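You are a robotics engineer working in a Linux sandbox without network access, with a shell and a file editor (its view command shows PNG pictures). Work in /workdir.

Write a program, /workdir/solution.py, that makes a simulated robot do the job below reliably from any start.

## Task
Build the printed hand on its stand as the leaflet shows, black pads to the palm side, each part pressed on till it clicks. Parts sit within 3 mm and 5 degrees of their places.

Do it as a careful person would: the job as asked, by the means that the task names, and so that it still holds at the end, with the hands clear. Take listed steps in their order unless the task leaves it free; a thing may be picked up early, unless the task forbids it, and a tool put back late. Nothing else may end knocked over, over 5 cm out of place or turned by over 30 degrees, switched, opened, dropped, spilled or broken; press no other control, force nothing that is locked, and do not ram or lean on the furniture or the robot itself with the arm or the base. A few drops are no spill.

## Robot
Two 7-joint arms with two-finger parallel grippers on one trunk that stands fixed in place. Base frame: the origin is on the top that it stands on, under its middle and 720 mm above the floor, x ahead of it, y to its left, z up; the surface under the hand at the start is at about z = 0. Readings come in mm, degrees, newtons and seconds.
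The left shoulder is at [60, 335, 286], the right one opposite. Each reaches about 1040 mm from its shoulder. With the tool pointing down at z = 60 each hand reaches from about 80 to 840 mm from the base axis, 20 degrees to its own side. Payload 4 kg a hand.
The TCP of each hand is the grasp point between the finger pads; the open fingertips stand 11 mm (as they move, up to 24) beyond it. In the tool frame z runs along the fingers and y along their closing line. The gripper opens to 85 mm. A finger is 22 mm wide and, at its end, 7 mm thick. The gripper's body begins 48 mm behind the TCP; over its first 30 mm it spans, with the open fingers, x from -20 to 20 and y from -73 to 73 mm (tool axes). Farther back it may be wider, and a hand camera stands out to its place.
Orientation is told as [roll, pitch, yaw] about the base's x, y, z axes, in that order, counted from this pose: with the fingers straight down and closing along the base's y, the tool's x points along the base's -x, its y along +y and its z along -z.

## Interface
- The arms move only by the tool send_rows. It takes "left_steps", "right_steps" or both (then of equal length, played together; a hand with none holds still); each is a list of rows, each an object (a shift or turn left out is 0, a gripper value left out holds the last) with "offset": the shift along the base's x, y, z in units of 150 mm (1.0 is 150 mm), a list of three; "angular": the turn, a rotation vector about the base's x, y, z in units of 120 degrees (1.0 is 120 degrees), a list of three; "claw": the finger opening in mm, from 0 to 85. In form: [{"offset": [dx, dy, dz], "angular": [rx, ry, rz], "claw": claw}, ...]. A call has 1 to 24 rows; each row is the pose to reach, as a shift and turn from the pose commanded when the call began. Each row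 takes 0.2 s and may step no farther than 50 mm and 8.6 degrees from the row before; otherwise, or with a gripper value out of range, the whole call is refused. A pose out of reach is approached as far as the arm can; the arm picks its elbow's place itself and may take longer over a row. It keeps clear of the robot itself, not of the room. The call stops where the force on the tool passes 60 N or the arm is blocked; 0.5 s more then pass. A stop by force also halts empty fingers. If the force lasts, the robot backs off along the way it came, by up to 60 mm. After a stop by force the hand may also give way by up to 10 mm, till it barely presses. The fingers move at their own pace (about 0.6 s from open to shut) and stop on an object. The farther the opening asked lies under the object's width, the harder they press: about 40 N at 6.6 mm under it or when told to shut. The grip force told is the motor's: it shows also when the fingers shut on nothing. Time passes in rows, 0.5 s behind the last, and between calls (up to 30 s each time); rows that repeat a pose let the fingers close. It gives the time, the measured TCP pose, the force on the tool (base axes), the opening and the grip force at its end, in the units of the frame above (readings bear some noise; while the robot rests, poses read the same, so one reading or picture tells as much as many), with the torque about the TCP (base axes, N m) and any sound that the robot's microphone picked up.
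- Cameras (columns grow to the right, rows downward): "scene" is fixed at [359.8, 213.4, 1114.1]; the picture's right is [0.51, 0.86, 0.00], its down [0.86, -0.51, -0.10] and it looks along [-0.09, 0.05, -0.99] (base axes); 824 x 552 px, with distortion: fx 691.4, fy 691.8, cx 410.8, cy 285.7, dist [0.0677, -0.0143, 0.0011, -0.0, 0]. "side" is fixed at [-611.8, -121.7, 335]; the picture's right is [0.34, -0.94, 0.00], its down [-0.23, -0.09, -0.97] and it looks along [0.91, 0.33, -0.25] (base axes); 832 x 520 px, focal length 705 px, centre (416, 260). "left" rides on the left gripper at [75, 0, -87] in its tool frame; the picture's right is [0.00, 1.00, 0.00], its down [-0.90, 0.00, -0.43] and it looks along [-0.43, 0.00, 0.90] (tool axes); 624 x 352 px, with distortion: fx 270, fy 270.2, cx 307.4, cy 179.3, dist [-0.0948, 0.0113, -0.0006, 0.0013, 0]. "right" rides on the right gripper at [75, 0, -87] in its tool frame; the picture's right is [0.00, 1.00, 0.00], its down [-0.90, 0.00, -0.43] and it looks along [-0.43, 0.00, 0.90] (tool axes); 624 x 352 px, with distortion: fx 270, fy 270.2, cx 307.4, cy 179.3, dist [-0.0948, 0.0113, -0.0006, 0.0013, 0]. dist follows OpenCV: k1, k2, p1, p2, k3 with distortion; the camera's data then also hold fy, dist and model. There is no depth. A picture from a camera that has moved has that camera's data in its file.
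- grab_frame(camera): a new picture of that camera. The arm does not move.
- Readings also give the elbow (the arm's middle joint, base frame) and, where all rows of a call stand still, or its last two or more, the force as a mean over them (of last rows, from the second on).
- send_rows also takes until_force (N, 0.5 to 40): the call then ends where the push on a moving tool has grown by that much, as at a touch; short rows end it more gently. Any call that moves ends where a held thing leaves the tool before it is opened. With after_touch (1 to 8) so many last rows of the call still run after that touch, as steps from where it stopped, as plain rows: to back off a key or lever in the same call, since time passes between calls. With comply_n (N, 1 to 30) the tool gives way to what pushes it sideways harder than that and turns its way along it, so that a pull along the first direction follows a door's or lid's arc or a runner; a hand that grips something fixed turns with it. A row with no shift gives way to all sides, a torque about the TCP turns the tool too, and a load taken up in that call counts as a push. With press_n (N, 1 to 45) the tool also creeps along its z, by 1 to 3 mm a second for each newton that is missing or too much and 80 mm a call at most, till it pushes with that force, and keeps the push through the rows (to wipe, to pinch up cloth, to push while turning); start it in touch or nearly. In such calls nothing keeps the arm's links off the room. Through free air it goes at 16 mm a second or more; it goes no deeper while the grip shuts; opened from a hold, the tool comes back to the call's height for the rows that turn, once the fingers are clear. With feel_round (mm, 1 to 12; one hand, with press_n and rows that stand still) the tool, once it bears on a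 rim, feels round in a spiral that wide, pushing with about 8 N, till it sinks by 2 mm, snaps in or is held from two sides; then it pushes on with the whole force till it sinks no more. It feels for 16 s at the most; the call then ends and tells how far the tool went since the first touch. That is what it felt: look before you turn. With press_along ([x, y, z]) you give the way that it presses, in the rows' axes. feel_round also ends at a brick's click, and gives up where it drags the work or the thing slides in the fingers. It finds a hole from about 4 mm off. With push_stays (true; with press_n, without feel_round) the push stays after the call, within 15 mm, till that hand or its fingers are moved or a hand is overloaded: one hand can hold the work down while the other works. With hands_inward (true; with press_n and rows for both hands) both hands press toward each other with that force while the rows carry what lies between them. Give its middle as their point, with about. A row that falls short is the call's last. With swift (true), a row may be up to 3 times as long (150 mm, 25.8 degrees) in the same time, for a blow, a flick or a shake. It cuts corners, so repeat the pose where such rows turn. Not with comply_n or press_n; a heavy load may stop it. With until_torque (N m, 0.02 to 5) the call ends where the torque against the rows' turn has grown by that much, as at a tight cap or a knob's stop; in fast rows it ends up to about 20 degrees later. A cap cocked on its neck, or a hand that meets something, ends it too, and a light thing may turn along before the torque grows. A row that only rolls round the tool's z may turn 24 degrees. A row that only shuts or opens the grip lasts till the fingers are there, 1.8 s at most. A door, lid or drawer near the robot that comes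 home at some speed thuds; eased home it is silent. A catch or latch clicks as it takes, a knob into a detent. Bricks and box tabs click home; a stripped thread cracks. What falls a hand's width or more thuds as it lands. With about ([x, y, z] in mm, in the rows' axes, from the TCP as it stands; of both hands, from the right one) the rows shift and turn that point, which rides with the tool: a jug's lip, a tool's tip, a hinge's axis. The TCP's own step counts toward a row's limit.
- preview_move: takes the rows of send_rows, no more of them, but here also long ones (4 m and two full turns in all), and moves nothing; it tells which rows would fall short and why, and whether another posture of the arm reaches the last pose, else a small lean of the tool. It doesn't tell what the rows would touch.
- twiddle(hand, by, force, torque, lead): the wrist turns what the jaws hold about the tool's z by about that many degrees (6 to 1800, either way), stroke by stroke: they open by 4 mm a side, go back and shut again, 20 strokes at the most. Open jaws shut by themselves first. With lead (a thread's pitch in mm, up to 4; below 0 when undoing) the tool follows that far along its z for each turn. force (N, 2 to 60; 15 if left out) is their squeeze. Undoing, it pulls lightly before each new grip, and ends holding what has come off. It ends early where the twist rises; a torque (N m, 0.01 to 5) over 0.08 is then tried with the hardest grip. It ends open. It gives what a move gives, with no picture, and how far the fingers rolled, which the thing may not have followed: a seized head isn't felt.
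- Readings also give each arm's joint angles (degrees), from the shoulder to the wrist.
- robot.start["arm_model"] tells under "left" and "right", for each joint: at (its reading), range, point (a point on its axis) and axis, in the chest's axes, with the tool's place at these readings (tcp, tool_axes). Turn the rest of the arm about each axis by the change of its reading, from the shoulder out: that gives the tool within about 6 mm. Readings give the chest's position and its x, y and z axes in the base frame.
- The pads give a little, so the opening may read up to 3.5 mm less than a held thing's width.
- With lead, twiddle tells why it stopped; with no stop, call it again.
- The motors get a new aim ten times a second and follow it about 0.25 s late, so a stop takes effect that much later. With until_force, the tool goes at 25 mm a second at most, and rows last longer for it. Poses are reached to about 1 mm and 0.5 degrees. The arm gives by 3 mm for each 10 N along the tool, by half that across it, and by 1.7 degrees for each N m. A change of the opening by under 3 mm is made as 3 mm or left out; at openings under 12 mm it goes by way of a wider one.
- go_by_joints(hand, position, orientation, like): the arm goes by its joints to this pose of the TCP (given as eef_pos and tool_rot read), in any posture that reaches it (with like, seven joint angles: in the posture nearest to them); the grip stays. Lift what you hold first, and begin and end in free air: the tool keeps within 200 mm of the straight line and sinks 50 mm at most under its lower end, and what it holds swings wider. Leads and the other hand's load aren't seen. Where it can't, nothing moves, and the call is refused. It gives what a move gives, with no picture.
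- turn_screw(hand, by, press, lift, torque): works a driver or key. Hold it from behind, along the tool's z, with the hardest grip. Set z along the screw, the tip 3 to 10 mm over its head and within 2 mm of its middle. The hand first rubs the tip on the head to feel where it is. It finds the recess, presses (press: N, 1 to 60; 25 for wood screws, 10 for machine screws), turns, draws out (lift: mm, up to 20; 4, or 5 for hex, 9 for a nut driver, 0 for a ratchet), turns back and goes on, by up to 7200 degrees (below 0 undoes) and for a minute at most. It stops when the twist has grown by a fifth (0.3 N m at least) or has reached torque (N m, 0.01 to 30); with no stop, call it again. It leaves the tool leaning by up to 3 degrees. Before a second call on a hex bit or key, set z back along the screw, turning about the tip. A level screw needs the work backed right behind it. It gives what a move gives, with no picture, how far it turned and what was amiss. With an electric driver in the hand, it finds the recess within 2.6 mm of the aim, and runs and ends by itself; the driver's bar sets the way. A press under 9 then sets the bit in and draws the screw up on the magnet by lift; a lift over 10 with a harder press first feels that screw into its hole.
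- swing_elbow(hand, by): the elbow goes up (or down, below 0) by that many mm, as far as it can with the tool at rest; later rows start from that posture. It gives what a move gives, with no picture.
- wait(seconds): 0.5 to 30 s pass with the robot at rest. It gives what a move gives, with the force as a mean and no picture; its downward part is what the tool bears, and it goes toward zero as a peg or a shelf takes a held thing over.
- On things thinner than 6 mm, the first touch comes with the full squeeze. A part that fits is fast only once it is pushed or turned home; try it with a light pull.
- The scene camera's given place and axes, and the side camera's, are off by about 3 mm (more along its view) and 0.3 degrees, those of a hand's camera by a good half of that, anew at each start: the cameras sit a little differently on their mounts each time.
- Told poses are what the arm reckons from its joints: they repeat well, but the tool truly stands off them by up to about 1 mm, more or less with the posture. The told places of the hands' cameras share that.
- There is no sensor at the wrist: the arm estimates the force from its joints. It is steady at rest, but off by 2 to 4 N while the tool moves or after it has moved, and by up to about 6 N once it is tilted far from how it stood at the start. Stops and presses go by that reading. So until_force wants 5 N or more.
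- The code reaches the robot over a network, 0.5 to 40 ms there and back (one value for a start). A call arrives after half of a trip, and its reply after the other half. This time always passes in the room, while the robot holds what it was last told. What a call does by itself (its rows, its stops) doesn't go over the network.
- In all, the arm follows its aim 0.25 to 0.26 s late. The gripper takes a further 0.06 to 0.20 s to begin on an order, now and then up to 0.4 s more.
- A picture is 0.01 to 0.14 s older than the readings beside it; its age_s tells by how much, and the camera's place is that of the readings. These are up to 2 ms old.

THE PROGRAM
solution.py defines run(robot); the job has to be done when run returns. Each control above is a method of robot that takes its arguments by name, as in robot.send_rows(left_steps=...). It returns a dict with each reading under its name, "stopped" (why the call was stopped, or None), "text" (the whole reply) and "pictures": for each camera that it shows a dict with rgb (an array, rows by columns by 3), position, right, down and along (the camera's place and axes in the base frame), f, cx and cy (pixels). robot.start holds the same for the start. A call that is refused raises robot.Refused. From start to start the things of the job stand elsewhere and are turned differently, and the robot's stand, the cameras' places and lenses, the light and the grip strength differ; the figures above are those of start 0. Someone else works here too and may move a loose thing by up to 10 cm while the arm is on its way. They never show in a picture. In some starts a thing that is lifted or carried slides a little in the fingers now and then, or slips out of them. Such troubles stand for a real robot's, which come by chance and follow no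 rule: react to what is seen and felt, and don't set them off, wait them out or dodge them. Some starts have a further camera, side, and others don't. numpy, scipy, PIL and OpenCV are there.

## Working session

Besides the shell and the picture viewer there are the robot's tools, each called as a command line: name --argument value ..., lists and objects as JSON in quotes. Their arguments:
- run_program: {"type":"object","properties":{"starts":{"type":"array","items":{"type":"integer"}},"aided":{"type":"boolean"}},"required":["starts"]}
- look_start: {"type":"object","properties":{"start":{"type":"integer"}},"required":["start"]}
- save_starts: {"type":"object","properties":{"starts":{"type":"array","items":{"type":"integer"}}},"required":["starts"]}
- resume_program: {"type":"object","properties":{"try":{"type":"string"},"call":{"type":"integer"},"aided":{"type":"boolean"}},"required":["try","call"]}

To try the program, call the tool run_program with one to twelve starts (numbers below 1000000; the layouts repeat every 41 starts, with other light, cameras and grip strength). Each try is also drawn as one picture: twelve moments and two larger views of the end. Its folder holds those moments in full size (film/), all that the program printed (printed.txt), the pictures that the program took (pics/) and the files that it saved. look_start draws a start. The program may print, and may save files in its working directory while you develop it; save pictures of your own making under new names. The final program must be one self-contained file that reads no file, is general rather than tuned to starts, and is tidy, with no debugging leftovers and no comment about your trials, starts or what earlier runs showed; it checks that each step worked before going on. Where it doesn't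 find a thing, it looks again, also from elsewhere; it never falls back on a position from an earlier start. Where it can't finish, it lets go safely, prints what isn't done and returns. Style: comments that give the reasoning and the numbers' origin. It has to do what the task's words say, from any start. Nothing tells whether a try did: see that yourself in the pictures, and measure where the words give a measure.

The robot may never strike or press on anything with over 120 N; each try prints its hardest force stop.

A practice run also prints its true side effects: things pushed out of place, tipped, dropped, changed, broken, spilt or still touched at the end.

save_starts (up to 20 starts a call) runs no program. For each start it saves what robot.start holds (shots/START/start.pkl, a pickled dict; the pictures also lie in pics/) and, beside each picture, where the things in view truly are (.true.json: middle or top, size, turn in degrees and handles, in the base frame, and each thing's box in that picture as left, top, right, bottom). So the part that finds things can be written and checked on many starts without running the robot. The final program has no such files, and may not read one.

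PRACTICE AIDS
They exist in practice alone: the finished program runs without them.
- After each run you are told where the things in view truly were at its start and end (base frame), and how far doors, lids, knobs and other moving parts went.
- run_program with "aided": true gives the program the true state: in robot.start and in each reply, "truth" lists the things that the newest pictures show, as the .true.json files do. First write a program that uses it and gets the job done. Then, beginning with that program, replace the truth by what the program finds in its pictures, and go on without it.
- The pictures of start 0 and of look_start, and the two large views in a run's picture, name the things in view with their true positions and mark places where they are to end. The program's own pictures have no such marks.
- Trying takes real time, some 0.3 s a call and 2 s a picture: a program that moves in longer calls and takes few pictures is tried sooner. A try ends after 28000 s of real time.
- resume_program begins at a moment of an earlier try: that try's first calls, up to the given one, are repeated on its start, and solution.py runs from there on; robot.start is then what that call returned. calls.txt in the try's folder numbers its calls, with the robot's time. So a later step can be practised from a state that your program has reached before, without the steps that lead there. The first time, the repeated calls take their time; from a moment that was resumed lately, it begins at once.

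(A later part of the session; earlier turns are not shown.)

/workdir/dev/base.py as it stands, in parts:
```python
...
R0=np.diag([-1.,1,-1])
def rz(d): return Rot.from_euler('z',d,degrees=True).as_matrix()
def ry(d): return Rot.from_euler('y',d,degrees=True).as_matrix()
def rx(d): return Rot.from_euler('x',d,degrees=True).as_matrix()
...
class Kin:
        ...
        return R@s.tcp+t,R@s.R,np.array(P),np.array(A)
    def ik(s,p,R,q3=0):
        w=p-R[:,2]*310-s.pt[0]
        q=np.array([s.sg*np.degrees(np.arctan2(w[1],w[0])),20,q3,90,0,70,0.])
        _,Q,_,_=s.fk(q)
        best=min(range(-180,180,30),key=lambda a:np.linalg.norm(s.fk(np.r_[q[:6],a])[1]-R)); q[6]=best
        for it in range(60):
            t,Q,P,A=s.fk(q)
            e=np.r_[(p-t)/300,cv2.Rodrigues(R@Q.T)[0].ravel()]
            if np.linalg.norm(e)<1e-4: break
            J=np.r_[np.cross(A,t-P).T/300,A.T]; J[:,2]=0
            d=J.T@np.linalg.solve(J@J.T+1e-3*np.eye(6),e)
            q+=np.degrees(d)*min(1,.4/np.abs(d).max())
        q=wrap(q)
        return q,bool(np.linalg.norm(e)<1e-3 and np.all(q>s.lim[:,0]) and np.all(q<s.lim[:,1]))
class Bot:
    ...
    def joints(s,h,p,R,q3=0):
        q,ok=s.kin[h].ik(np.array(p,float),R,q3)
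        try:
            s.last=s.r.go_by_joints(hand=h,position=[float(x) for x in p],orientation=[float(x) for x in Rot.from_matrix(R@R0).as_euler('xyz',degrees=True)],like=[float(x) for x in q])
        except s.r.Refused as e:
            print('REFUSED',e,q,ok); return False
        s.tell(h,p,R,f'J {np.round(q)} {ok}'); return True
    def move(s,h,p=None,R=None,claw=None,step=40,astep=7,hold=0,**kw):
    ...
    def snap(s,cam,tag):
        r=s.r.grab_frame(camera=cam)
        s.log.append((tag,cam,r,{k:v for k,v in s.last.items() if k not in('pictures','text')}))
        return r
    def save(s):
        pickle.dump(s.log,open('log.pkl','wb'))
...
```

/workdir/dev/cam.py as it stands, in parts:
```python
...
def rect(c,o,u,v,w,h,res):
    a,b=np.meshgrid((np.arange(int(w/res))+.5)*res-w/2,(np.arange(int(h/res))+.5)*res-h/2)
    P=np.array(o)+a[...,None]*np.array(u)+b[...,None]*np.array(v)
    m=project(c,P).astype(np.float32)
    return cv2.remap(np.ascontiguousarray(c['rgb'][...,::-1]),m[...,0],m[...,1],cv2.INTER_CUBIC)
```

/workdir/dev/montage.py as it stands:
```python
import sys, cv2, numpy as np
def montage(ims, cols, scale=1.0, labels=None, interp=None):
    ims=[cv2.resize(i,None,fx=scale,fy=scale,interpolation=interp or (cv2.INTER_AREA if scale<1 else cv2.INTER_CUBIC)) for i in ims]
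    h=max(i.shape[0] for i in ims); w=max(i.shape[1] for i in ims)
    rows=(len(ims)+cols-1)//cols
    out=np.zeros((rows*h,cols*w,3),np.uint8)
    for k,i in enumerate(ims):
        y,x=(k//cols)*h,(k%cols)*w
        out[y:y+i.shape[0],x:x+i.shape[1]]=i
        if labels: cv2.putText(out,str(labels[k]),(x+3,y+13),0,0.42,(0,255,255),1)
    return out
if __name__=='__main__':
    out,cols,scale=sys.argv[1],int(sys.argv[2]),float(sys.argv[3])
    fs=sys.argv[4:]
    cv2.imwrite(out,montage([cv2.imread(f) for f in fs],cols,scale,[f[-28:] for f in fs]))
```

run_program --starts '[0]' --aided true

```text
start 0: the program ran to its end; ended at 75 s after 41 calls; force stops 0; side effects: none; picture: runs/006_start0/film.png
truly, at the start (base frame, mm): white palm middle [518.0, 511.0, 47.0], turned -157.0 degrees; long yellow link middle [209.0, -182.0, 21.0], turned -134.0 degrees; long green link middle [430.0, 159.0, 25.0], turned 125.0 degrees; long blue link middle [251.0, 248.0, 26.0], turned 81.0 degrees; long orange link middle [187.0, -37.0, 24.0], turned 19.0 degrees; red thumb link middle [437.0, 356.0, 22.0], turned 140.0 degrees; short yellow link middle [371.0, 452.0, 16.0], turned -134.0 degrees; short green link middle [123.0, 75.0, 18.0], turned -20.0 degrees; short blue link middle [291.0, 88.0, 19.0], turned 54.0 degrees; short orange link middle [223.0, -8.0, 18.0], turned 95.0 degrees; red thumb tip middle [194.0, 79.0, 15.0], turned 107.0 degrees; yellow fingertip middle [-30.0, -108.0, 12.0], turned 102.0 degrees; green fingertip middle [371.0, 367.0, 13.0], turned 154.0 degrees; blue fingertip middle [498.0, 251.0, 13.0], turned 42.0 degrees; orange fingertip middle [191.0, 166.0, 13.0], turned 18.0 degrees; leaflet middle [552.0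, 79.0, 133.0], turned -139.0 degrees
truly, at the end (base frame, mm): white palm middle [518.0, 511.0, 47.0], turned -157.0 degrees; long yellow link middle [209.0, -182.0, 21.0], turned -134.0 degrees; long green link middle [430.0, 159.0, 25.0], turned 125.0 degrees; long blue link middle [251.0, 248.0, 26.0], turned 81.0 degrees; long orange link middle [187.0, -37.0, 24.0], turned 19.0 degrees; red thumb link middle [437.0, 356.0, 22.0], turned 140.0 degrees; short yellow link middle [371.0, 452.0, 16.0], turned -134.0 degrees; short green link middle [123.0, 75.0, 18.0], turned -20.0 degrees; short blue link middle [291.0, 88.0, 19.0], turned 54.0 degrees; short orange link middle [223.0, -8.0, 18.0], turned 95.0 degrees; red thumb tip middle [194.0, 79.0, 15.0], turned 107.0 degrees; yellow fingertip middle [-30.0, -108.0, 12.0], turned 102.0 degrees; green fingertip middle [371.0, 367.0, 13.0], turned 154.0 degrees; blue fingertip middle [498.0, 251.0, 13.0], turned 42.0 degrees; orange fingertip middle [191.0, 166.0, 13.0], turned 18.0 degrees; leaflet middle [552.0, 79.0, 133.0], turned -139.0 degrees
  9. -33. 120.   6.  52.  46.] 
M l 36.6 err [-0.2  0.3 -0.2] [-0.3 -0.   0. ] F [0.6, 2.0, 1.1] w 85.2 0.1 q [ -4.  11. -47. 120.  10.  52. 112.] 
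M l 38.3 err [ 0.2 -0.2  0. ] [ 0.1  0.1 -0. ] F [1.8, -1.3, 1.3] w 85.2 0.1 q [-10.  14. -56. 120.  14.  54. 147.] 
M l 42.0 err [ 0.1 -0.1 -0.4] [0.1 0.3 0.1] F [1.6, 0.2, -0.4] w 85.2 0.0 q [  7.  10. -34. 120.   7.  52.  46.] 
M l 45.1 err [-0.5 -0.2  0.2] [0.1 0.  0.1] F [1.3, -0.4, -0.5] w 85.2 0.1 q [ 18.   8. -21. 120.   4.  52. -41.] 
J [ 37.   7.   0. 121.  -0.  52. 163.] True l 56.0 err [-0.2 -0.5 -0.4] [-0.  -0.1  0.2] F [0.4, 0.5, -0.7] w 85.2 0.1 q [ 34.   7.  -3. 121.   0.  52. 162.] 
M l 56.9 err [0.1 0.8 0.7] [ 0.2  0.2 -0.3] F [0.7, 0.6, 1.6] w 85.2 0.0 q [ 34.  17.  -4. 128.   2.  35. 162.] 
M l 57.8 err [-0.5 -0.4  0.2] [ 0.  -0.2  0.1] F [0.1, -1.1, -0.1] w 85.2 0.1 q [ 32.   7.  -5. 121.   1.  52. 162.] 
J [ 37.   7.   0. 121.  -0.  52.   3.] True l 66.6 err [-0.2 -0.1  0.4] [-0.2  0.1  0.2] F [0.5, 0.0, 1.6] w 85.2 0.1 q [ 39.   7.   3. 121.  -1.  52.   4.] 
{'stopped': None, 'left hand would fall short': "row 19, 20 (row 19: the arm would meet the robot's body; short by 18.0 mm and 0.0 degrees; no clear posture reaches the last pose from here; it does with the tool turned by [-1.0, 15.0, 0.0] degrees about the base axes)", 'pictures': {}}
{'stopped': None, 'left hand would fall short': 'row 13, 14, 15, 16, 17, 18, 19, 20 (row 13: joint 4 at its end (1 is at the shoulder); short by 17.0 mm and 0.0 degrees; no clear posture reaches the last pose from here)', 'pictures': {}}
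{'stopped': None, 'left hand would fall short': "row 14, 15, 16, 17, 18, 19, 20 (row 14: the arm would meet the robot's body; short by 18.0 mm and 0.0 degrees; no clear posture reaches the last pose from here)", 'pictures': {}}
{'stopped': None, 'every row is in reach': '', 'pictures': {}}
M l 67.7 err [0. 0. 0.] [0. 0. 0.] F [0.5, 0.0, 1.6] w 85.2 0.1 q [ 39.   7.   3. 121.  -1.  52.   4.] 
M l 69.2 err [ 0.   0.  -0.1] [0. 0. 0.] F [0.5, 0.0, 1.7] w 60.4 0.1 q [ 39.   7.   3. 121.  -1.  52.   4.] 
M l 70.8 err [0. 0. 0.] [0. 0. 0.] F [0.6, 0.0, 1.6] w 40.4 0.1 q [ 39.   7.   3. 121.  -1.  52.   4.] 
M l 72.1 err [0. 0. 0.] [0. 0. 0.] F [0.5, 0.0, 1.6] w 30.4 0.1 q [ 39.   7.   3. 121.  -1.  52.   4.] 
M l 73.6 err [ 0.   0.  -0.1] [0. 0. 0.] F [0.6, 0.0, 1.6] w 19.2 0.1 q [ 39.   7.   3. 121.  -1.  52.   4.] 
M l 75.1 err [ 0.  -0.1  0. ] [0. 0. 0.] F [0.6, 0.0, 1.6] w 0.0 29.4 q [ 39.   7.   3. 121.  -1.  52.   4.]
```

```bash
cd /workdir && head -14 runs/006_start0/printed.txt; ls runs/006_start0/pics/*.png | tr '\n' ' '; python3 dev/montage.py v/m.png 3 0.75 $(ls runs/006_start0/pics/*.png | tail -9)
```

```text
M r 1.9 err [ 0.2 -0.2 -0.1] [ 0.2 -0.  -0.1] F [0.1, 0.8, -0.5] w 85.2 0.0 q [ 36.  -1.  -0. 103.  -0.  78. 143.] 
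J [ -5.  -8.   0. 115.   0.  73.  -5.] True r 10.1 err [ 0.3 -0.4  0.4] [0.1 0.2 0.1] F [0.6, 0.0, -1.1] w 85.2 0.0 q [ -3.  -8.   2. 115.   0.  73.  -5.] 
J [-24.  12.   0. 104.  -0.  64.  24.] True l 19.0 err [0.  0.6 0.6] [0.1 0.1 0.2] F [1.3, 1.5, 0.7] w 85.2 0.0 q [-22.  12.   3. 104.  -1.  64.  25.] 
M l 20.1 err [ 0.  -0.8 -1. ] [-0.3 -0.1 -0.4] F [2.1, 0.4, 0.8] w 85.2 0.1 q [-24.  16.   1. 110.  -1.  55.  25.] 
M l 20.9 err [0.  0.2 0.6] [0.4 0.  0.2] F [1.3, -0.8, 1.3] w 85.2 0.0 q [-23.  16.   1. 110.   0.  55.  24.] 
M l 21.8 err [-0.5  0.   0.1] [-0.3 -0.1  0.2] F [1.6, 0.3, 1.1] w 85.2 0.1 q [-24.  16.   1. 110.  -1.  55.  24.] 
M l 22.5 err [ 1.3  0.  -0.2] [ 0.   0.3 -0.3] F [-0.2, 0.5, 0.1] w 85.2 0.0 q [-23.  16.   1. 109.  -0.  55.  24.] 
M l 23.2 err [-0.9 -0.2 -0.2] [ 0.2 -0.4  0.2] F [0.8, 0.5, 0.2] w 85.2 0.2 q [-24.  16.   1. 110.  -0.  54.  24.] 
M l 23.9 err [-0.3  0.6 -0.1] [-0.   0.3  0.2] F [1.0, 0.2, 0.8] w 85.2 0.0 q [-23.  16.   1. 109.  -0.  55.  24.] 
M l 24.6 err [ 0.3  0.1 -0.4] [-0.3 -0.1 -0.3] F [0.9, -1.0, 1.2] w 85.2 0.1 q [-24.  16.   1. 109.  -1.  55.  25.] 
M l 26.9 err [0.2 0.  0.1] [-0.  -0.1 -0. ] F [0.9, -1.0, 1.3] w 85.2 0.1 q [-24.  16.   1. 109.  -1.  55.  25.] 
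M l 30.0 err [0.1 0.1 0.5] [ 0.1  0.2 -0.2] F [0.9, 0.4, 0.6] w 85.2 0.1 q [ 18.   8. -21. 120.   4.  52. -41.] 
M l 33.9 err [-0.2 -0.6  0.4] [-0.1 -0.1  0.2] F [1.0, -0.6, -0.2] w 85.2 0.1 q [  8.   9. -33. 120.   6.  52.  46.] 
M l 36.6 err [-0.2  0.3 -0.2] [-0.3 -0.   0. ] F [0.6, 2.0, 1.1] w 85.2 0.1 q [ -4.  11. -47. 120.  10.  52. 112.] 
runs/006_start0/pics/000_left.png runs/006_start0/pics/000_right.png runs/006_start0/pics/000_scene.png runs/006_start0/pics/000_side.png runs/006_start0/pics/004_scene.png runs/006_start0/pics/007_scene.png runs/006_start0/pics/008_side.png runs/006_start0/pics/038_left.png runs/006_start0/pics/040_left.png runs/006_start0/pics/042_left.png runs/006_start0/pics/045_left.png runs/006_start0/pics/047_left.png runs/006_start0/pics/049_left.png runs/006_start0/pics/050_side.png 
```

View /workdir/v/m.png

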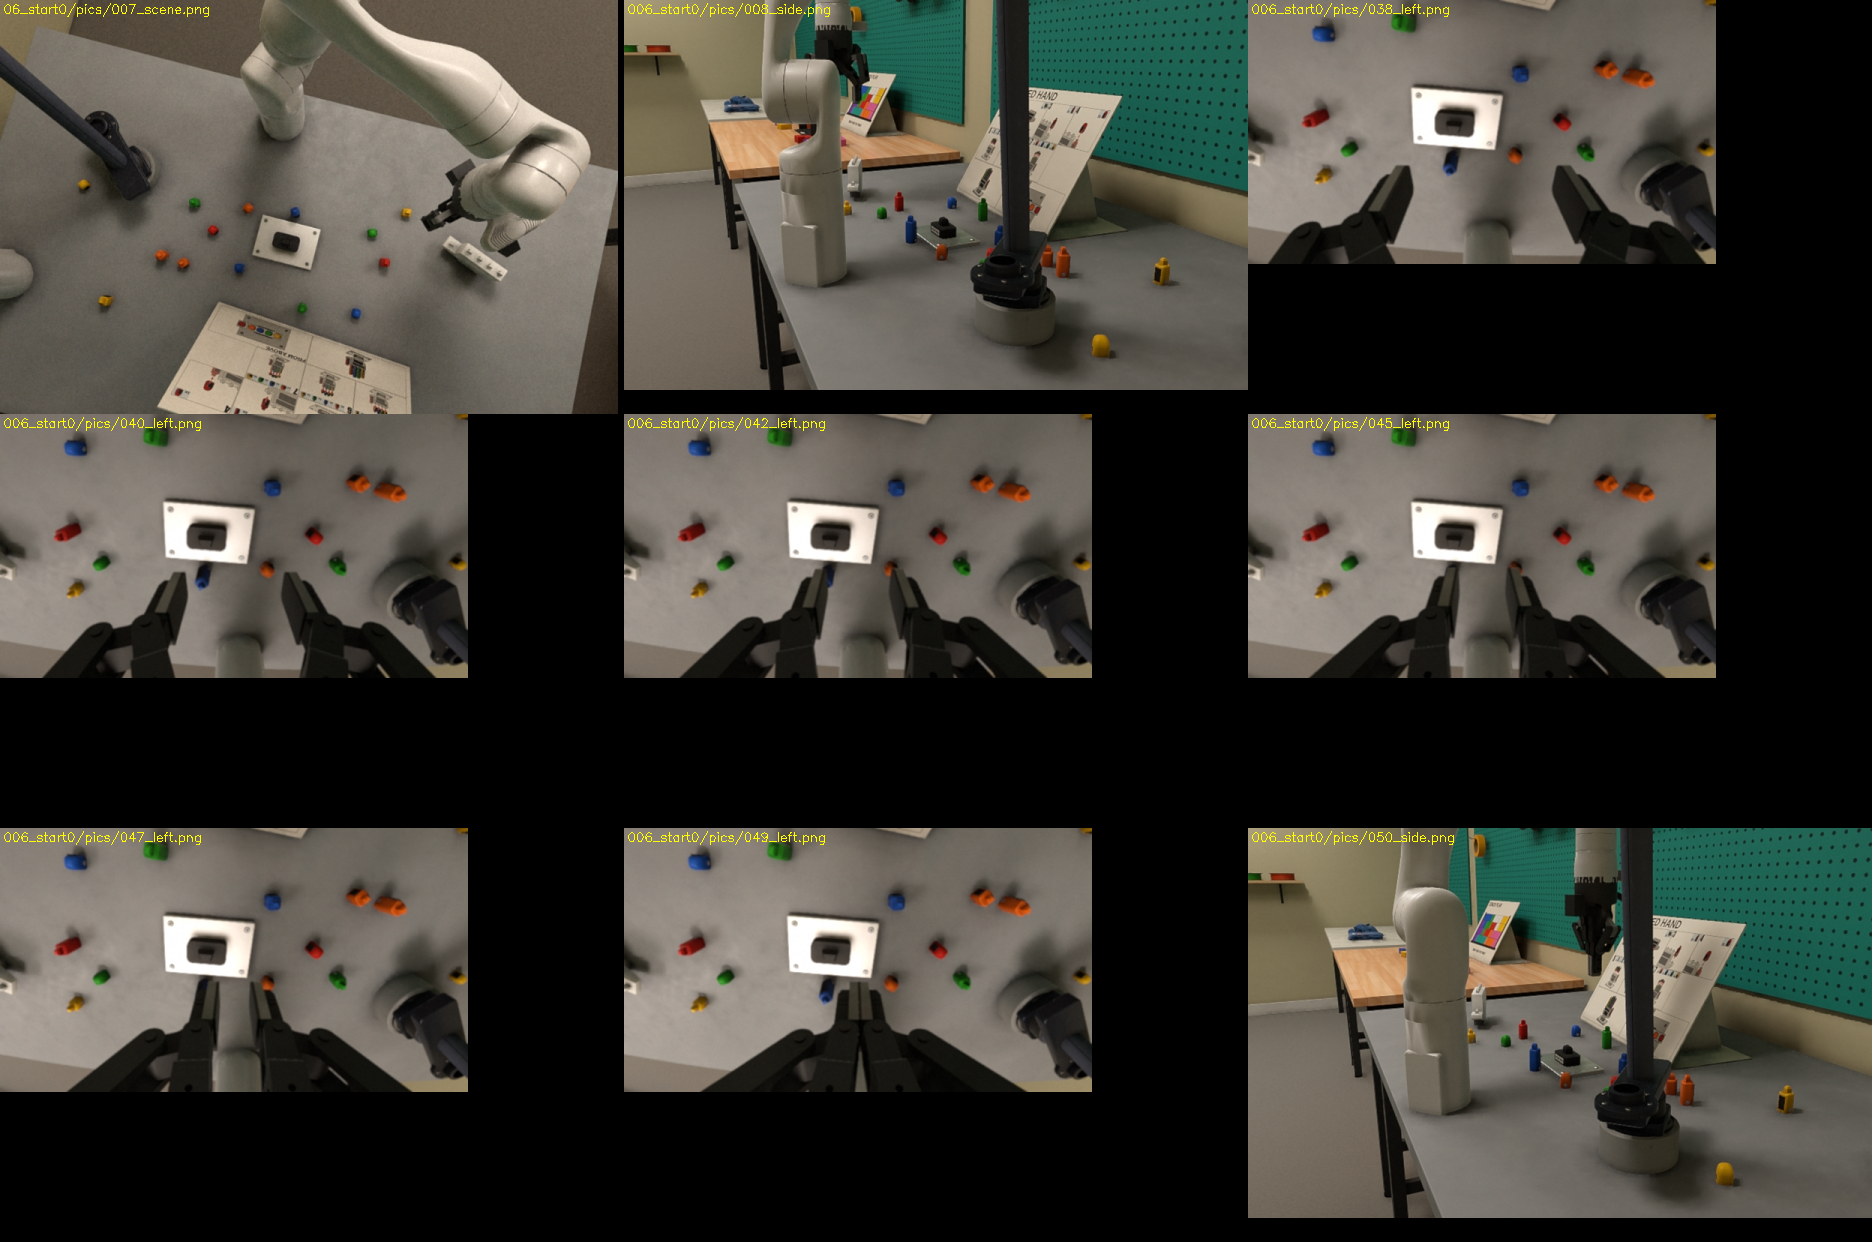

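```bash
cd /workdir && python3 - <<'E'
s=open('dev/base.py').read()
s=s.replace("""    def ik(s,p,R,q3=0):
""","""    def ik(s,p,R,q3=0):
        for q6 in (70,-70):
            q,ok=s.ik1(p,R,q3,q6)
            if ok: break
        return q,ok
    def ik1(s,p,R,q3,q6):
""").replace("20,q3,90,0,70,0.]","20,q3,90,0,q6,0.]")
open('dev/base.py','w').write(s)
E
cat dev/base.py - > solution.py <<'E'
def run(robot):
    b=Bot(robot)
    def truth(n):
        return {t['name']:t for t in robot.grab_frame(camera='scene')['truth']}[n]
    h='left'
    H=np.array([330,150,330.])
    Rr=rz(90)@ry(-115.4)@R0@rz(180)
    def cam(d): return H-[0,d,0]-Rr@np.array([75,0,-87])
    b.move('right',[300,-100,330])
    b.joints('right',cam(260),Rr)
    for n,zg,d in [('white palm',88,150),('red thumb link',48,75),('green fingertip',35,75)]:
        t=truth(n); p=np.array(t['centre'])*[1,1,0]; R=rz(t['yaw'])@R0
        if n=='white palm': p=p-rz(t['yaw'])@[10,0,0]
        b.joints(h,p+[0,0,200],R)
        b.move(h,p+[0,0,zg+50],R,claw=45); b.snap(h,n)
        b.move(h,p+[0,0,zg],R,step=15); b.snap(h,n)
        b.move(h,claw=0,hold=2); b.snap(h,n)
        b.move(h,p+[0,0,zg+150],R)
        b.joints(h,H+[0,0,zg+70],rz(180)@R0)
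        b.move('right',cam(d),Rr)
        dz=-20 if n=='white palm' else 0
        b.move(h,H+[0,0,zg+dz],rz(180)@R0); b.snap('right',n+' front')
        b.move(h,H+[0,0,zg],rz(180)@R0)
        b.move(h,H+[0,0,zg],rz(135)@R0); b.snap('right',n+' diag')
        b.move(h,H+[0,0,zg],rz(90)@R0); b.snap('right',n+' side')
        b.move(h,H+[0,0,zg+60],rz(90)@R0)
        Q=rx(-40)@rz(90)@R0
        b.move(h,H+[0,0,35]-Q[:,2]*zg,Q); b.snap('right',n+' below')
        b.move(h,H+[0,40,zg+70],rz(90)@R0)
        b.move('right',cam(260),Rr)
        b.joints(h,p+[0,0,zg+130],R)
        b.move(h,p+[0,0,zg+20],R)
        b.move(h,p+[0,0,zg-3],R,step=5,until_force=6)
        b.move(h,claw=45,hold=2)
        b.move(h,p+[0,0,zg+130],R)
    b.save()
E
```

```text
(no output)
```

run_program --starts '[0]' --aided true

```text
start 0: the program ran to its end; ended at 107 s after 86 calls; force stops 0; side effects: none; picture: runs/007_start0/film.png
truly, at the start (base frame, mm): white palm middle [518.0, 511.0, 47.0], turned -157.0 degrees; long yellow link middle [209.0, -182.0, 21.0], turned -134.0 degrees; long green link middle [430.0, 159.0, 25.0], turned 125.0 degrees; long blue link middle [251.0, 248.0, 26.0], turned 81.0 degrees; long orange link middle [187.0, -37.0, 24.0], turned 19.0 degrees; red thumb link middle [437.0, 356.0, 22.0], turned 140.0 degrees; short yellow link middle [371.0, 452.0, 16.0], turned -134.0 degrees; short green link middle [123.0, 75.0, 18.0], turned -20.0 degrees; short blue link middle [291.0, 88.0, 19.0], turned 54.0 degrees; short orange link middle [223.0, -8.0, 18.0], turned 95.0 degrees; red thumb tip middle [194.0, 79.0, 15.0], turned 107.0 degrees; yellow fingertip middle [-30.0, -108.0, 12.0], turned 102.0 degrees; green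 fingertip middle [371.0, 367.0, 13.0], turned 154.0 degrees; blue fingertip middle [498.0, 251.0, 13.0], turned 42.0 degrees; orange fingertip middle [191.0, 166.0, 13.0], turned 18.0 degrees; leaflet middle [552.0, 79.0, 133.0], turned -139.0 degrees
truly, at the end (base frame, mm): white palm middle [518.0, 511.0, 47.0], turned -157.0 degrees; long yellow link middle [209.0, -182.0, 21.0], turned -134.0 degrees; long green link middle [430.0, 159.0, 25.0], turned 125.0 degrees; long blue link middle [251.0, 248.0, 26.0], turned 81.0 degrees; long orange link middle [187.0, -37.0, 24.0], turned 19.0 degrees; red thumb link middle [438.0, 356.0, 22.0], turned 140.0 degrees; short yellow link middle [371.0, 452.0, 16.0], turned -134.0 degrees; short green link middle [123.0, 75.0, 18.0], turned -20.0 degrees; short blue link middle [291.0, 88.0, 19.0], turned 54.0 degrees; short orange link middle [223.0, -8.0, 18.0], turned 95.0 degrees; red thumb tip middle [194.0, 79.0, 15.0], turned 107.0 degrees; yellow fingertip middle [-30.0, -108.0, 12.0], turned 102.0 degrees; green fingertip middle [371.0, 367.0, 13.0], turned 154.0 degrees; blue fingertip middle [498.0, 251.0, 13.0], turned 42.0 degrees; orange fingertip middle [191.0, 166.0, 13.0], turned 18.0 degrees; leaflet middle [552.0, 79.0, 133.0], turned -139.0 degrees
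q [  4.  -5.  11. 108. -38.  84. 105.] {'the right upper arm leant on something, up to 23 N': '', 'hardest press of base, trunk or arm so far': '59 N', 'stops so far': 5}
M l 97.8 err [0.  0.  0.6] [-0.3 -0.1  0.4] F [-0.2, -0.8, -1.6] w 18.4 39.8 q [ 17.  -1. -10.  84.  -0.  97.  63.] {'the right upper arm leant on something, up to 23 N': '', 'hardest press of base, trunk or arm so far': '59 N', 'stops so far': 5}
M r 98.6 err [-41.7 -69.4  47.3] [-85.1 -83.8  47.6] F [0.0, -0.3, -0.8] w 85.2 0.0 q [-23.  20. -89.  96.  17.  79. 108.] {'stopped': 'stopped in row 2 (right hand): the arm was blocked; the commanded pose is now the measured one', 'the right upper arm leant on something, up to 59 N': '', 'hardest press of base, trunk or arm so far': '59 N', 'stops so far': 6, 'stopped in row 2 (right hand)': 'the arm was blocked; the commanded pose is now the measured one'}
J [ -7.  13.   0. 122.  -0.  45.  33.] True l 101.9 err [-0.1  0.1  0.4] [-0.1 -0.2  0. ] F [1.2, 1.3, -0.3] w 18.4 39.8 q [ -7.  12.  -0. 123.  -0.  45.  33.] {'the right upper arm leant on something, up to 19 N': '', 'hardest press of base, trunk or arm so far': '59 N', 'stops so far': 6}
M l 103.0 err [ 0.3  0.4 -0.3] [ 0.2 -0.1  0. ] F [0.6, -0.3, 1.4] w 18.4 39.7 q [ -7.  28.   0. 130.   0.  21.  32.] {'the right upper arm leant on something, up to 20 N': '', 'hardest press of base, trunk or arm so far': '59 N', 'stops so far': 6}
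M l 104.8 err [-0.4 -0.2  3.4] [-0.   0.1 -0.1] F [0.5, -0.4, 1.7] w 18.4 39.7 q [ -7.  31.  -0. 131.   0.  18.  33.] {'stopped': "stopped in row 5 (left hand): the force on the tool changed by as much as was asked; the commanded pose now lies on the row's line, as far along as the tool got", 'the right upper arm leant on something, up to 19 N': '', 'hardest press of base, trunk or arm so far': '59 N', 'stops so far': 6, 'stopped in row 5 (left hand)': "the force on the tool changed by as much as was asked; the commanded pose now lies on the row's line, as far along as the tool got"}
M l 106.1 err [0. 0. 0.] [0. 0. 0.] F [0.5, -0.6, 1.3] w 45.6 0.0 q [ -7.  31.  -0. 131.   0.  18.  33.] {'the right upper arm leant on something, up to 6 N': '', 'hardest press of base, trunk or arm so far': '59 N', 'stops so far': 6}
M l 107.4 err [ 0.  -0.3  0.7] [ 0.   0.  -0.1] F [0.9, 0.1, -2.0] w 45.6 0.1 q [ -8.  12.  -1. 122.   0.  45.  33.] {'the right upper arm leant on something, up to 8 N': '', 'hardest press of base, trunk or arm so far': '59 N', 'stops so far': 6}
```

```bash
cd /workdir && cut -c1-260 runs/007_start0/printed.txt | head -12
```

```text
M r 1.7 err [-0.4  0.2 -0.1] [ 0.1 -0.  -0.1] F [0.7, 0.8, -0.4] w 85.2 0.2 q [ 41.   4.  -3.  99.   0.  78. 136.] 
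REFUSED it found no way there; nothing moved [  10.5    65.21    0.    134.63   89.41 -117.35   22.06] False
J [-22.  31.   0.  84.  -0.  64.  -1.] True l 9.4 err [ 0.1 -0.2  0. ] [ 0.2 -0.   0.1] F [0.0, 0.5, 1.7] w 85.2 0.0 q [-22.  31.  -1.  84.   1.  64.  -2.] 
M l 10.3 err [-0.2  0.1  0.4] [-0.1  0.1  0.1] F [1.4, 0.4, 0.9] w 45.2 0.1 q [-22.  36.  -1.  89.   1.  55.  -2.] 
M l 11.6 err [-0.  -0.  -0.8] [-0.2  0.1  0.1] F [1.4, 0.5, 1.4] w 45.2 0.1 q [-22.  40.  -1.  92.   1.  48.  -2.] 
M l 13.1 err [ 0.  -0.1  0.3] [ 0.  -0.1 -0.3] F [1.0, -0.2, 2.1] w 26.0 39.0 q [-22.  40.  -1.  92.   1.  48.  -2.] 
M l 14.5 err [-0.9  0.1  0.3] [-0.2  0.1 -0.2] F [0.8, 0.0, -0.6] w 26.0 39.1 q [-22.  29.  -1.  80.   0.  71.  -1.] 
J [ 33.   3.   0.  70.  -0. 107. -33.] True l 17.6 err [-0.4  0.1  0.1] [-0.2 -0.1  0.1] F [1.8, 2.6, -1.8] w 26.0 39.7 q [ 28.   3.  -6.  70.   0. 107. -34.] 
M r 21.3 err [ -29.7 -212.    35.6] [-89.4 -87.9  54.4] F [0.0, 0.3, -0.8] w 85.2 0.0 q [-22.  20. -88.  97.  22.  82. 110.] {'stopped': 'stopped in row 1 (right hand): the arm was blocked (upper arm on something outside); the commanded pose is now the measure
M l 22.4 err [-0.4  0.4 -0.2] [-0.3 -0.2  0.1] F [0.5, 0.9, -0.8] w 26.0 39.3 q [ 27.   1.  -6.  89.   0.  90. -34.] {'the right upper arm leant on something, up to 13 N': '', 'hardest press of base, trunk or arm so far': '58 N', 'stops so far': 1}
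M l 23.3 err [-0.1 -0.4  0.1] [0.4 0.  0.1] F [1.7, -0.7, -1.6] w 26.0 39.8 q [ 28.   2.  -6.  84.   0.  94. -34.] {'the right upper arm leant on something, up to 13 N': '', 'hardest press of base, trunk or arm so far': '58 N', 'stops so far': 1}
M l 25.2 err [ 0.2 -0.1  0.6] [ 0.2  0.1 -0.1] F [0.9, -0.3, 0.2] w 26.0 39.6 q [26.  2. -8. 84.  0. 94. 11.] {'the right upper arm leant on something, up to 13 N': '', 'hardest press of base, trunk or arm so far': '58 N', 'stops so far': 1}
```

View /workdir/runs/007_start0/film.png

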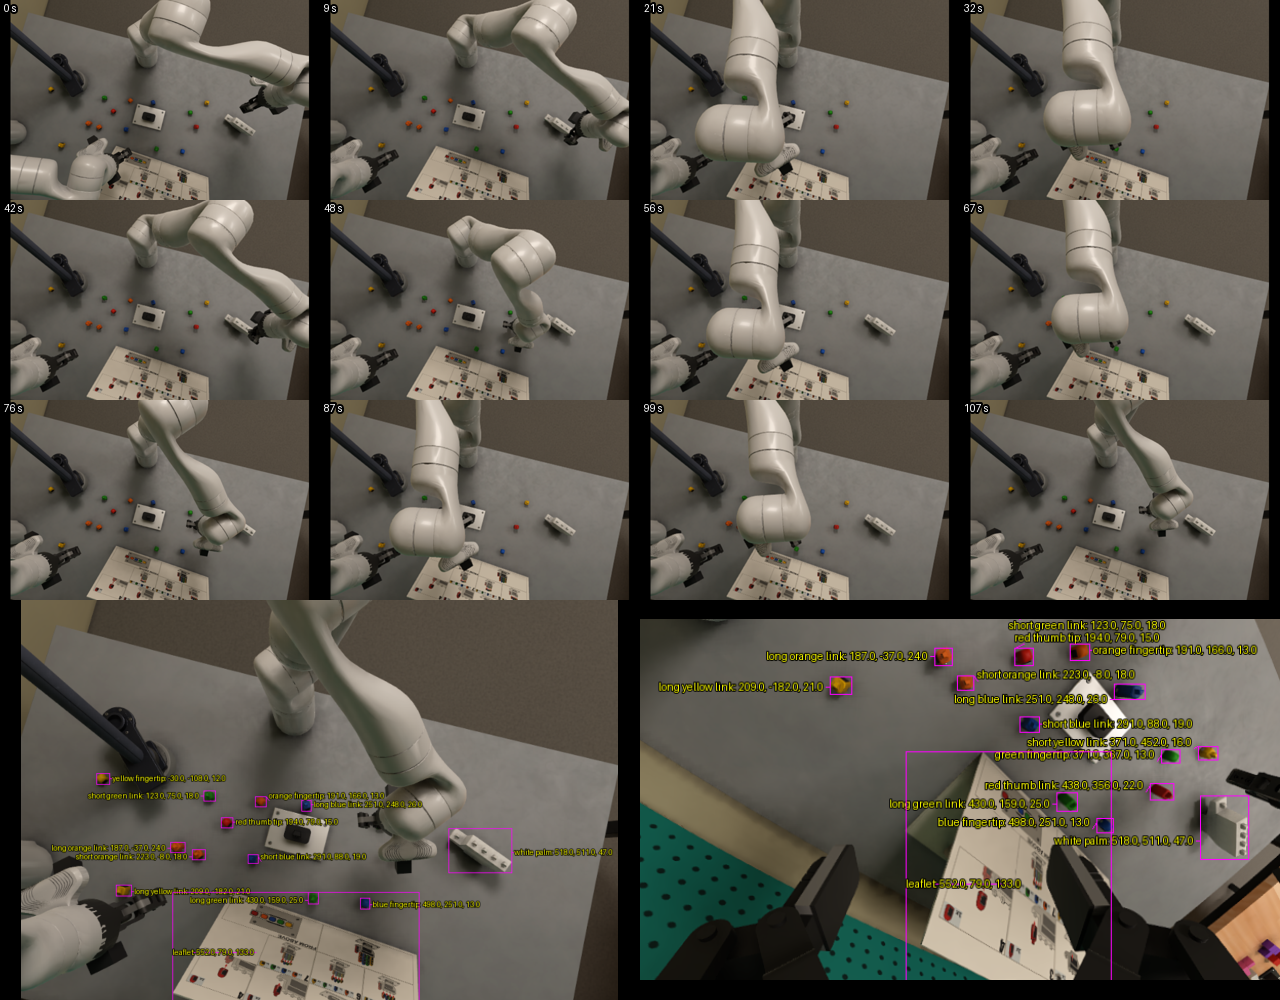

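```bash
cd /workdir && cat > dev/t3.py <<'E'
import sys; sys.path.insert(0,'dev')
from lay import *; from cam import *; from base import *
ims=[]
S=[0,1,3,5,6,9,10,13,14,19,22,23,24,26,28,30,31,33,37,38]
for s in S:
    TT=truth(s);L=TT['leaflet']; st=pickle.load(open(f'shots/{s}/start.pkl','rb'))
    a=L['yaw']+90; f=rz(a)@[1,0,0]; l=rz(a)@[0,1,0]
    o=np.array(L['centre'])*[1,1,0]-f*250
    im=rect(st['pictures']['scene'],o,-l,-f,1900,1100,4.2)
    for c in [(0,0,0),(60,330,0),(60,-330,0)]:
        d=np.array(c)-o; cv2.circle(im,(int((950-d@l)/4.2),int((550-d@f)/4.2)),11,(0,0,255),1)
    ims.append(im)
cv2.imwrite('v/m.png',montage(ims,4,1,S))
cv2.imwrite('v/m2.png',montage([cv2.imread(f'shots/{s}/pics/000_side.png') for s in [1,3,5,6,13,24,31,38,22]],3,0.6,[1,3,5,6,13,24,31,38,22]))
E
python3 dev/t3.py
```

```text
(no output)
```

View /workdir/v/m.png

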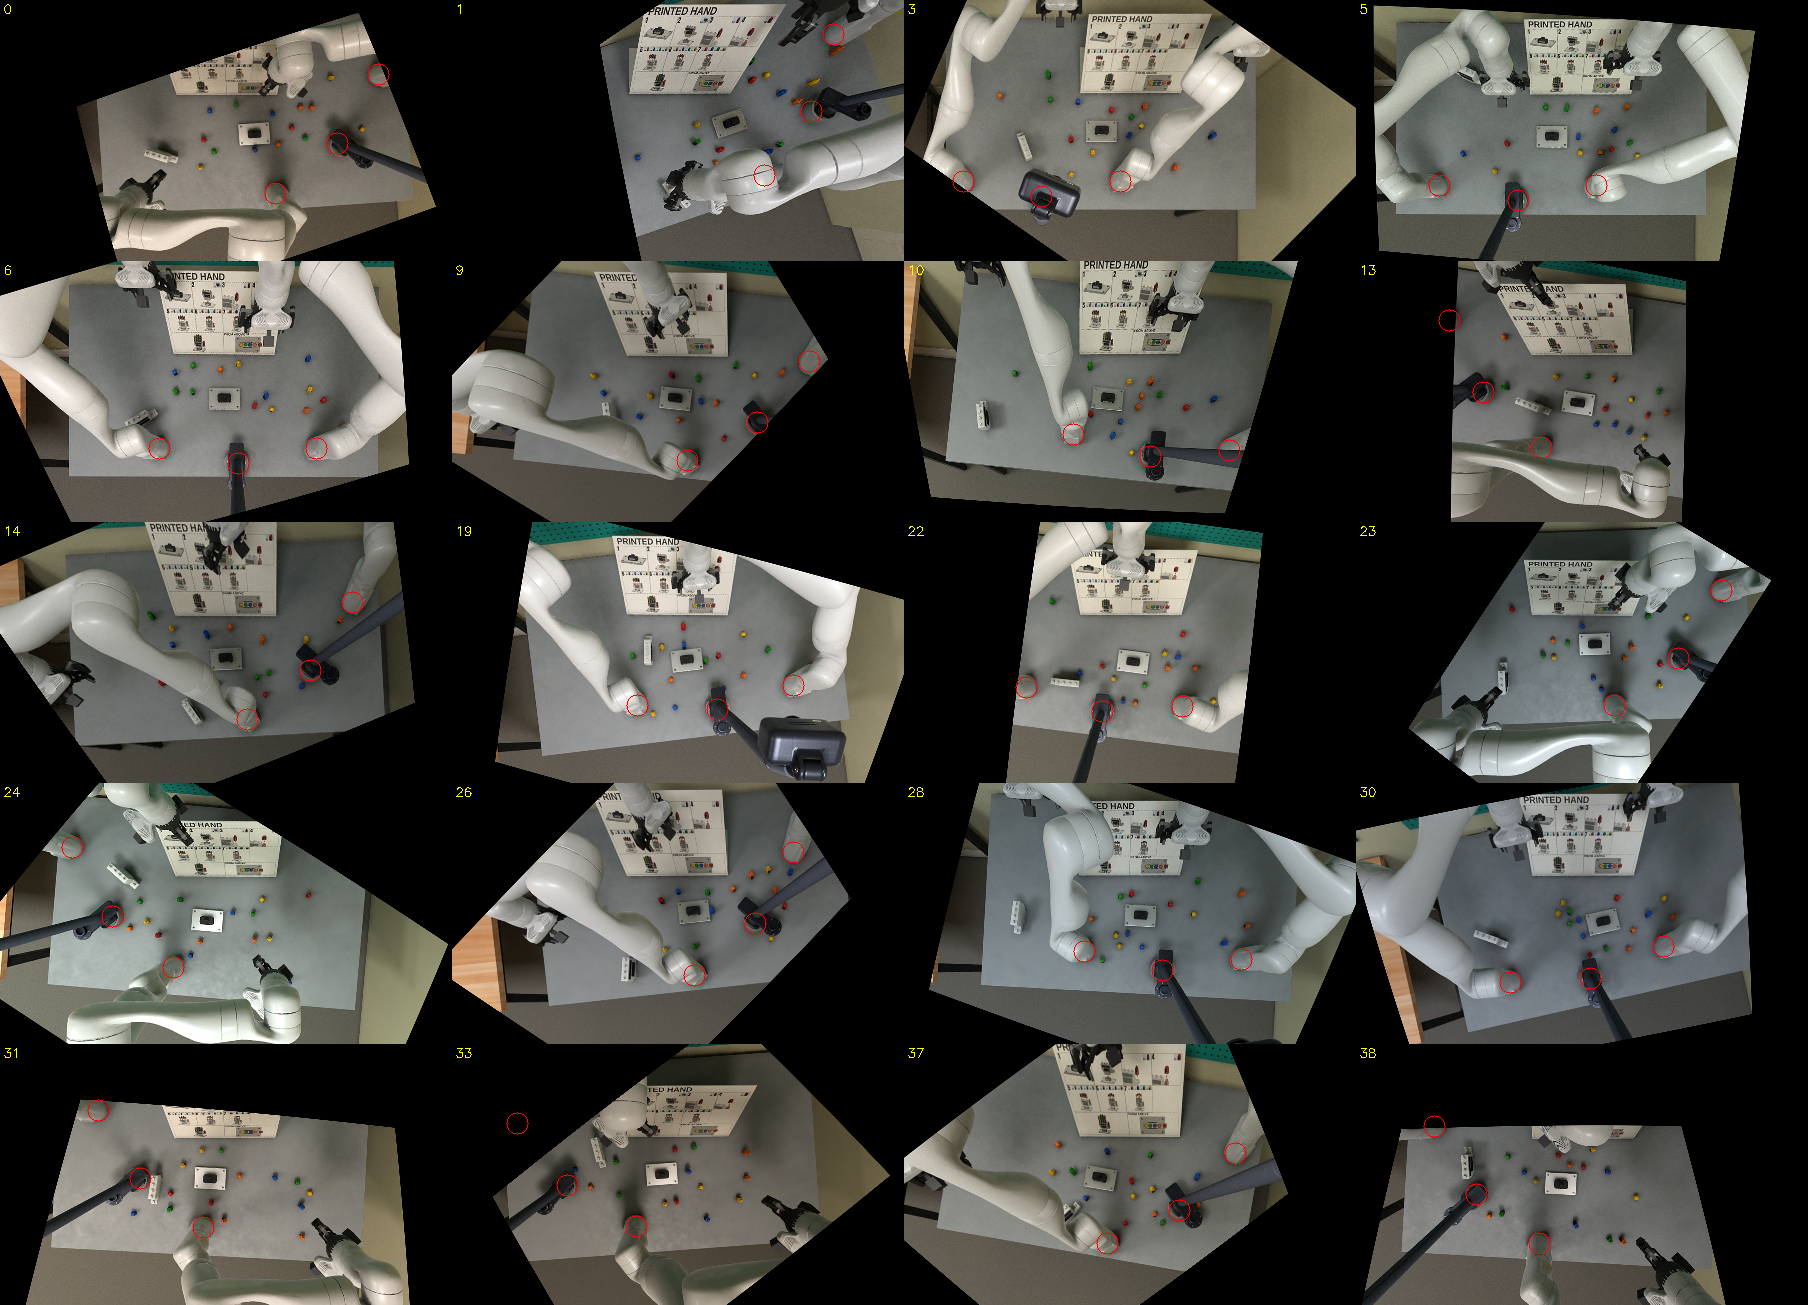

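View /workdir/v/m2.png

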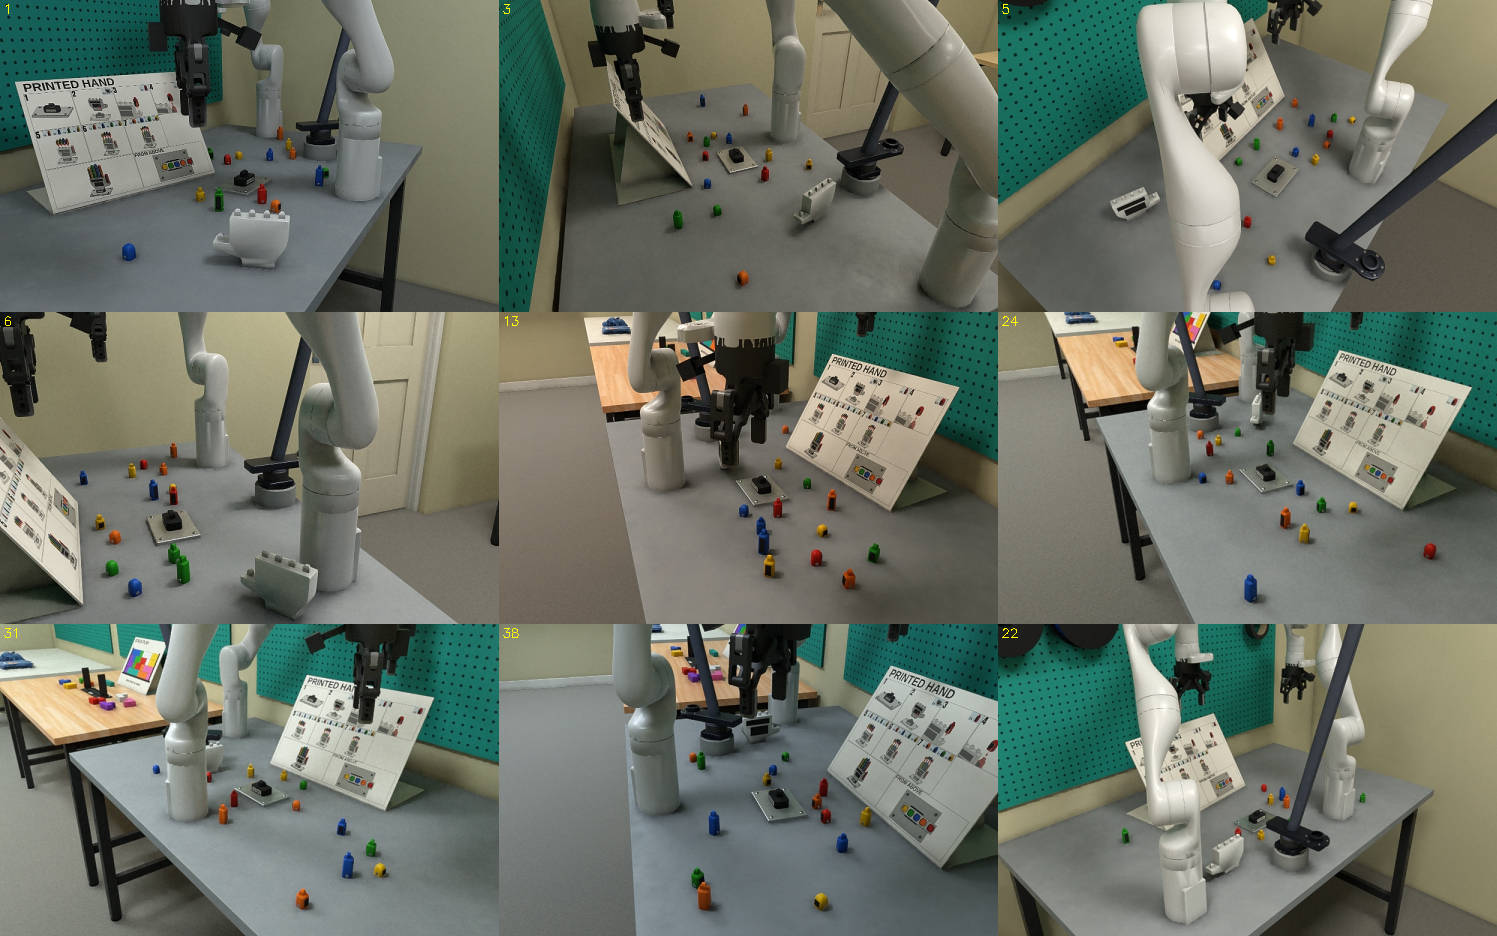

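```bash
cd /workdir && cat > dev/t4.py <<'E'
import sys; sys.path.insert(0,'dev')
from lay import *; from cam import *; from base import *
for s in list(range(43))+[82]:
    st=pickle.load(open(f'shots/{s}/start.pkl','rb')); o=[]
    for c in ('left','right','scene'):
        g=st['pictures'][c]['rgb'].astype(np.float32).mean(2)
        def gm(g): return np.hypot(cv2.Sobel(g,5,1,0,ksize=1),cv2.Sobel(g,5,0,1,ksize=1))
        a=gm(g); b=gm(cv2.GaussianBlur(g,(0,0),2)); m=b>np.percentile(b,99.7)
        r=np.median(a[m]/b[m]); n=np.median(np.abs(g-cv2.blur(g,(5,5))))*1.48
        o.append(f"{2/np.sqrt(r*r-1):.2f}/{n:.1f}/{np.median(g):3.0f}")
    print(s,*o,end=' | ' if s%2==0 else '\n')
E
python3 dev/t4.py
```

```text
0 1.34/1.1/107 0.99/1.2/ 91 1.00/2.3/103 | 1 0.90/2.4/102 1.03/2.5/112 0.75/2.3/ 90
2 1.19/1.3/101 1.23/1.6/105 0.99/1.0/ 95 | 3 1.01/2.2/127 1.14/1.6/113 1.14/2.3/107
4 1.13/1.9/103 0.91/1.4/137 0.98/0.9/109 | 5 0.98/2.1/114 0.97/1.5/131 0.90/2.6/107
6 0.81/1.5/102 0.79/1.0/147 0.99/2.4/114 | 7 1.07/1.8/ 93 1.42/2.2/ 81 0.91/2.2/ 94
8 0.94/1.4/ 98 0.95/1.7/117 1.09/2.2/ 94 | 9 1.03/0.9/101 0.95/2.2/105 1.03/1.0/ 83
10 1.42/2.4/102 1.14/1.8/100 0.90/1.6/ 94 | 11 0.94/0.9/102 0.98/1.2/ 88 1.03/1.5/ 83
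12 1.19/1.3/108 1.09/1.8/104 1.03/1.1/ 95 | 13 0.79/3.2/ 85 1.01/1.1/104 0.93/1.7/ 82
14 1.02/1.1/102 1.10/1.5/100 1.01/1.7/ 80 | 15 1.25/1.4/101 1.24/1.2/ 90 1.09/2.7/ 91
16 1.18/1.0/ 84 1.03/1.6/ 90 0.93/1.7/ 95 | 17 1.48/0.9/ 87 1.07/1.7/110 0.87/1.1/ 88
18 1.02/1.5/ 98 0.87/1.0/ 96 1.05/1.2/100 | 19 1.16/2.0/110 0.81/1.6/124 0.99/1.7/114
20 0.95/1.0/107 1.12/1.4/ 97 0.94/1.2/ 92 | 21 1.08/1.6/119 0.94/1.0/104 0.94/1.6/121
22 0.73/2.0/118 2.01/1.6/100 1.20/1.7/104 | 23 0.91/1.0/ 97 1.30/2.6/ 95 0.91/1.3/ 98
24 0.96/3.1/113 1.04/1.1/110 0.76/1.3/117 | 25 1.31/0.8/105 0.91/1.7/120 1.03/1.5/101
26 1.07/1.4/122 1.04/2.4/118 1.12/0.9/ 92 | 27 1.09/1.2/105 0.94/1.6/104 0.97/1.3/ 97
28 0.90/2.2/ 99 1.25/1.4/104 0.90/1.2/ 95 | 29 0.72/1.0/113 1.06/0.9/121 1.08/1.3/118
30 0.82/1.5/ 94 0.97/1.1/ 99 1.04/1.4/ 93 | 31 1.15/1.5/ 92 0.83/2.4/152 0.80/1.6/117
32 1.14/1.8/106 1.11/1.3/ 89 0.78/0.9/105 | 33 1.06/1.6/ 94 1.33/1.7/120 1.23/0.9/ 80
34 1.12/1.9/102 0.93/1.2/100 0.84/2.7/100 | 35 0.82/2.6/113 0.80/2.6/117 0.89/2.3/119
36 0.92/1.5/106 1.09/1.3/116 0.99/1.8/ 90 | 37 1.08/1.1/139 1.00/1.1/100 1.03/1.9/ 92
38 0.74/2.6/ 84 0.88/1.9/120 0.90/1.9/ 91 | 39 1.05/1.0/ 80 1.07/1.9/ 78 1.26/1.1/ 91
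40 0.76/1.1/ 87 1.03/1.7/ 97 1.25/1.9/ 90 | 41 1.22/1.1/119 0.90/1.2/112 0.83/1.2/ 91
42 1.03/1.2/112 0.86/1.7/131 0.96/1.7/111 | 82 1.18/2.3/122 1.13/1.8/ 92 0.77/1.4/110 | 
```

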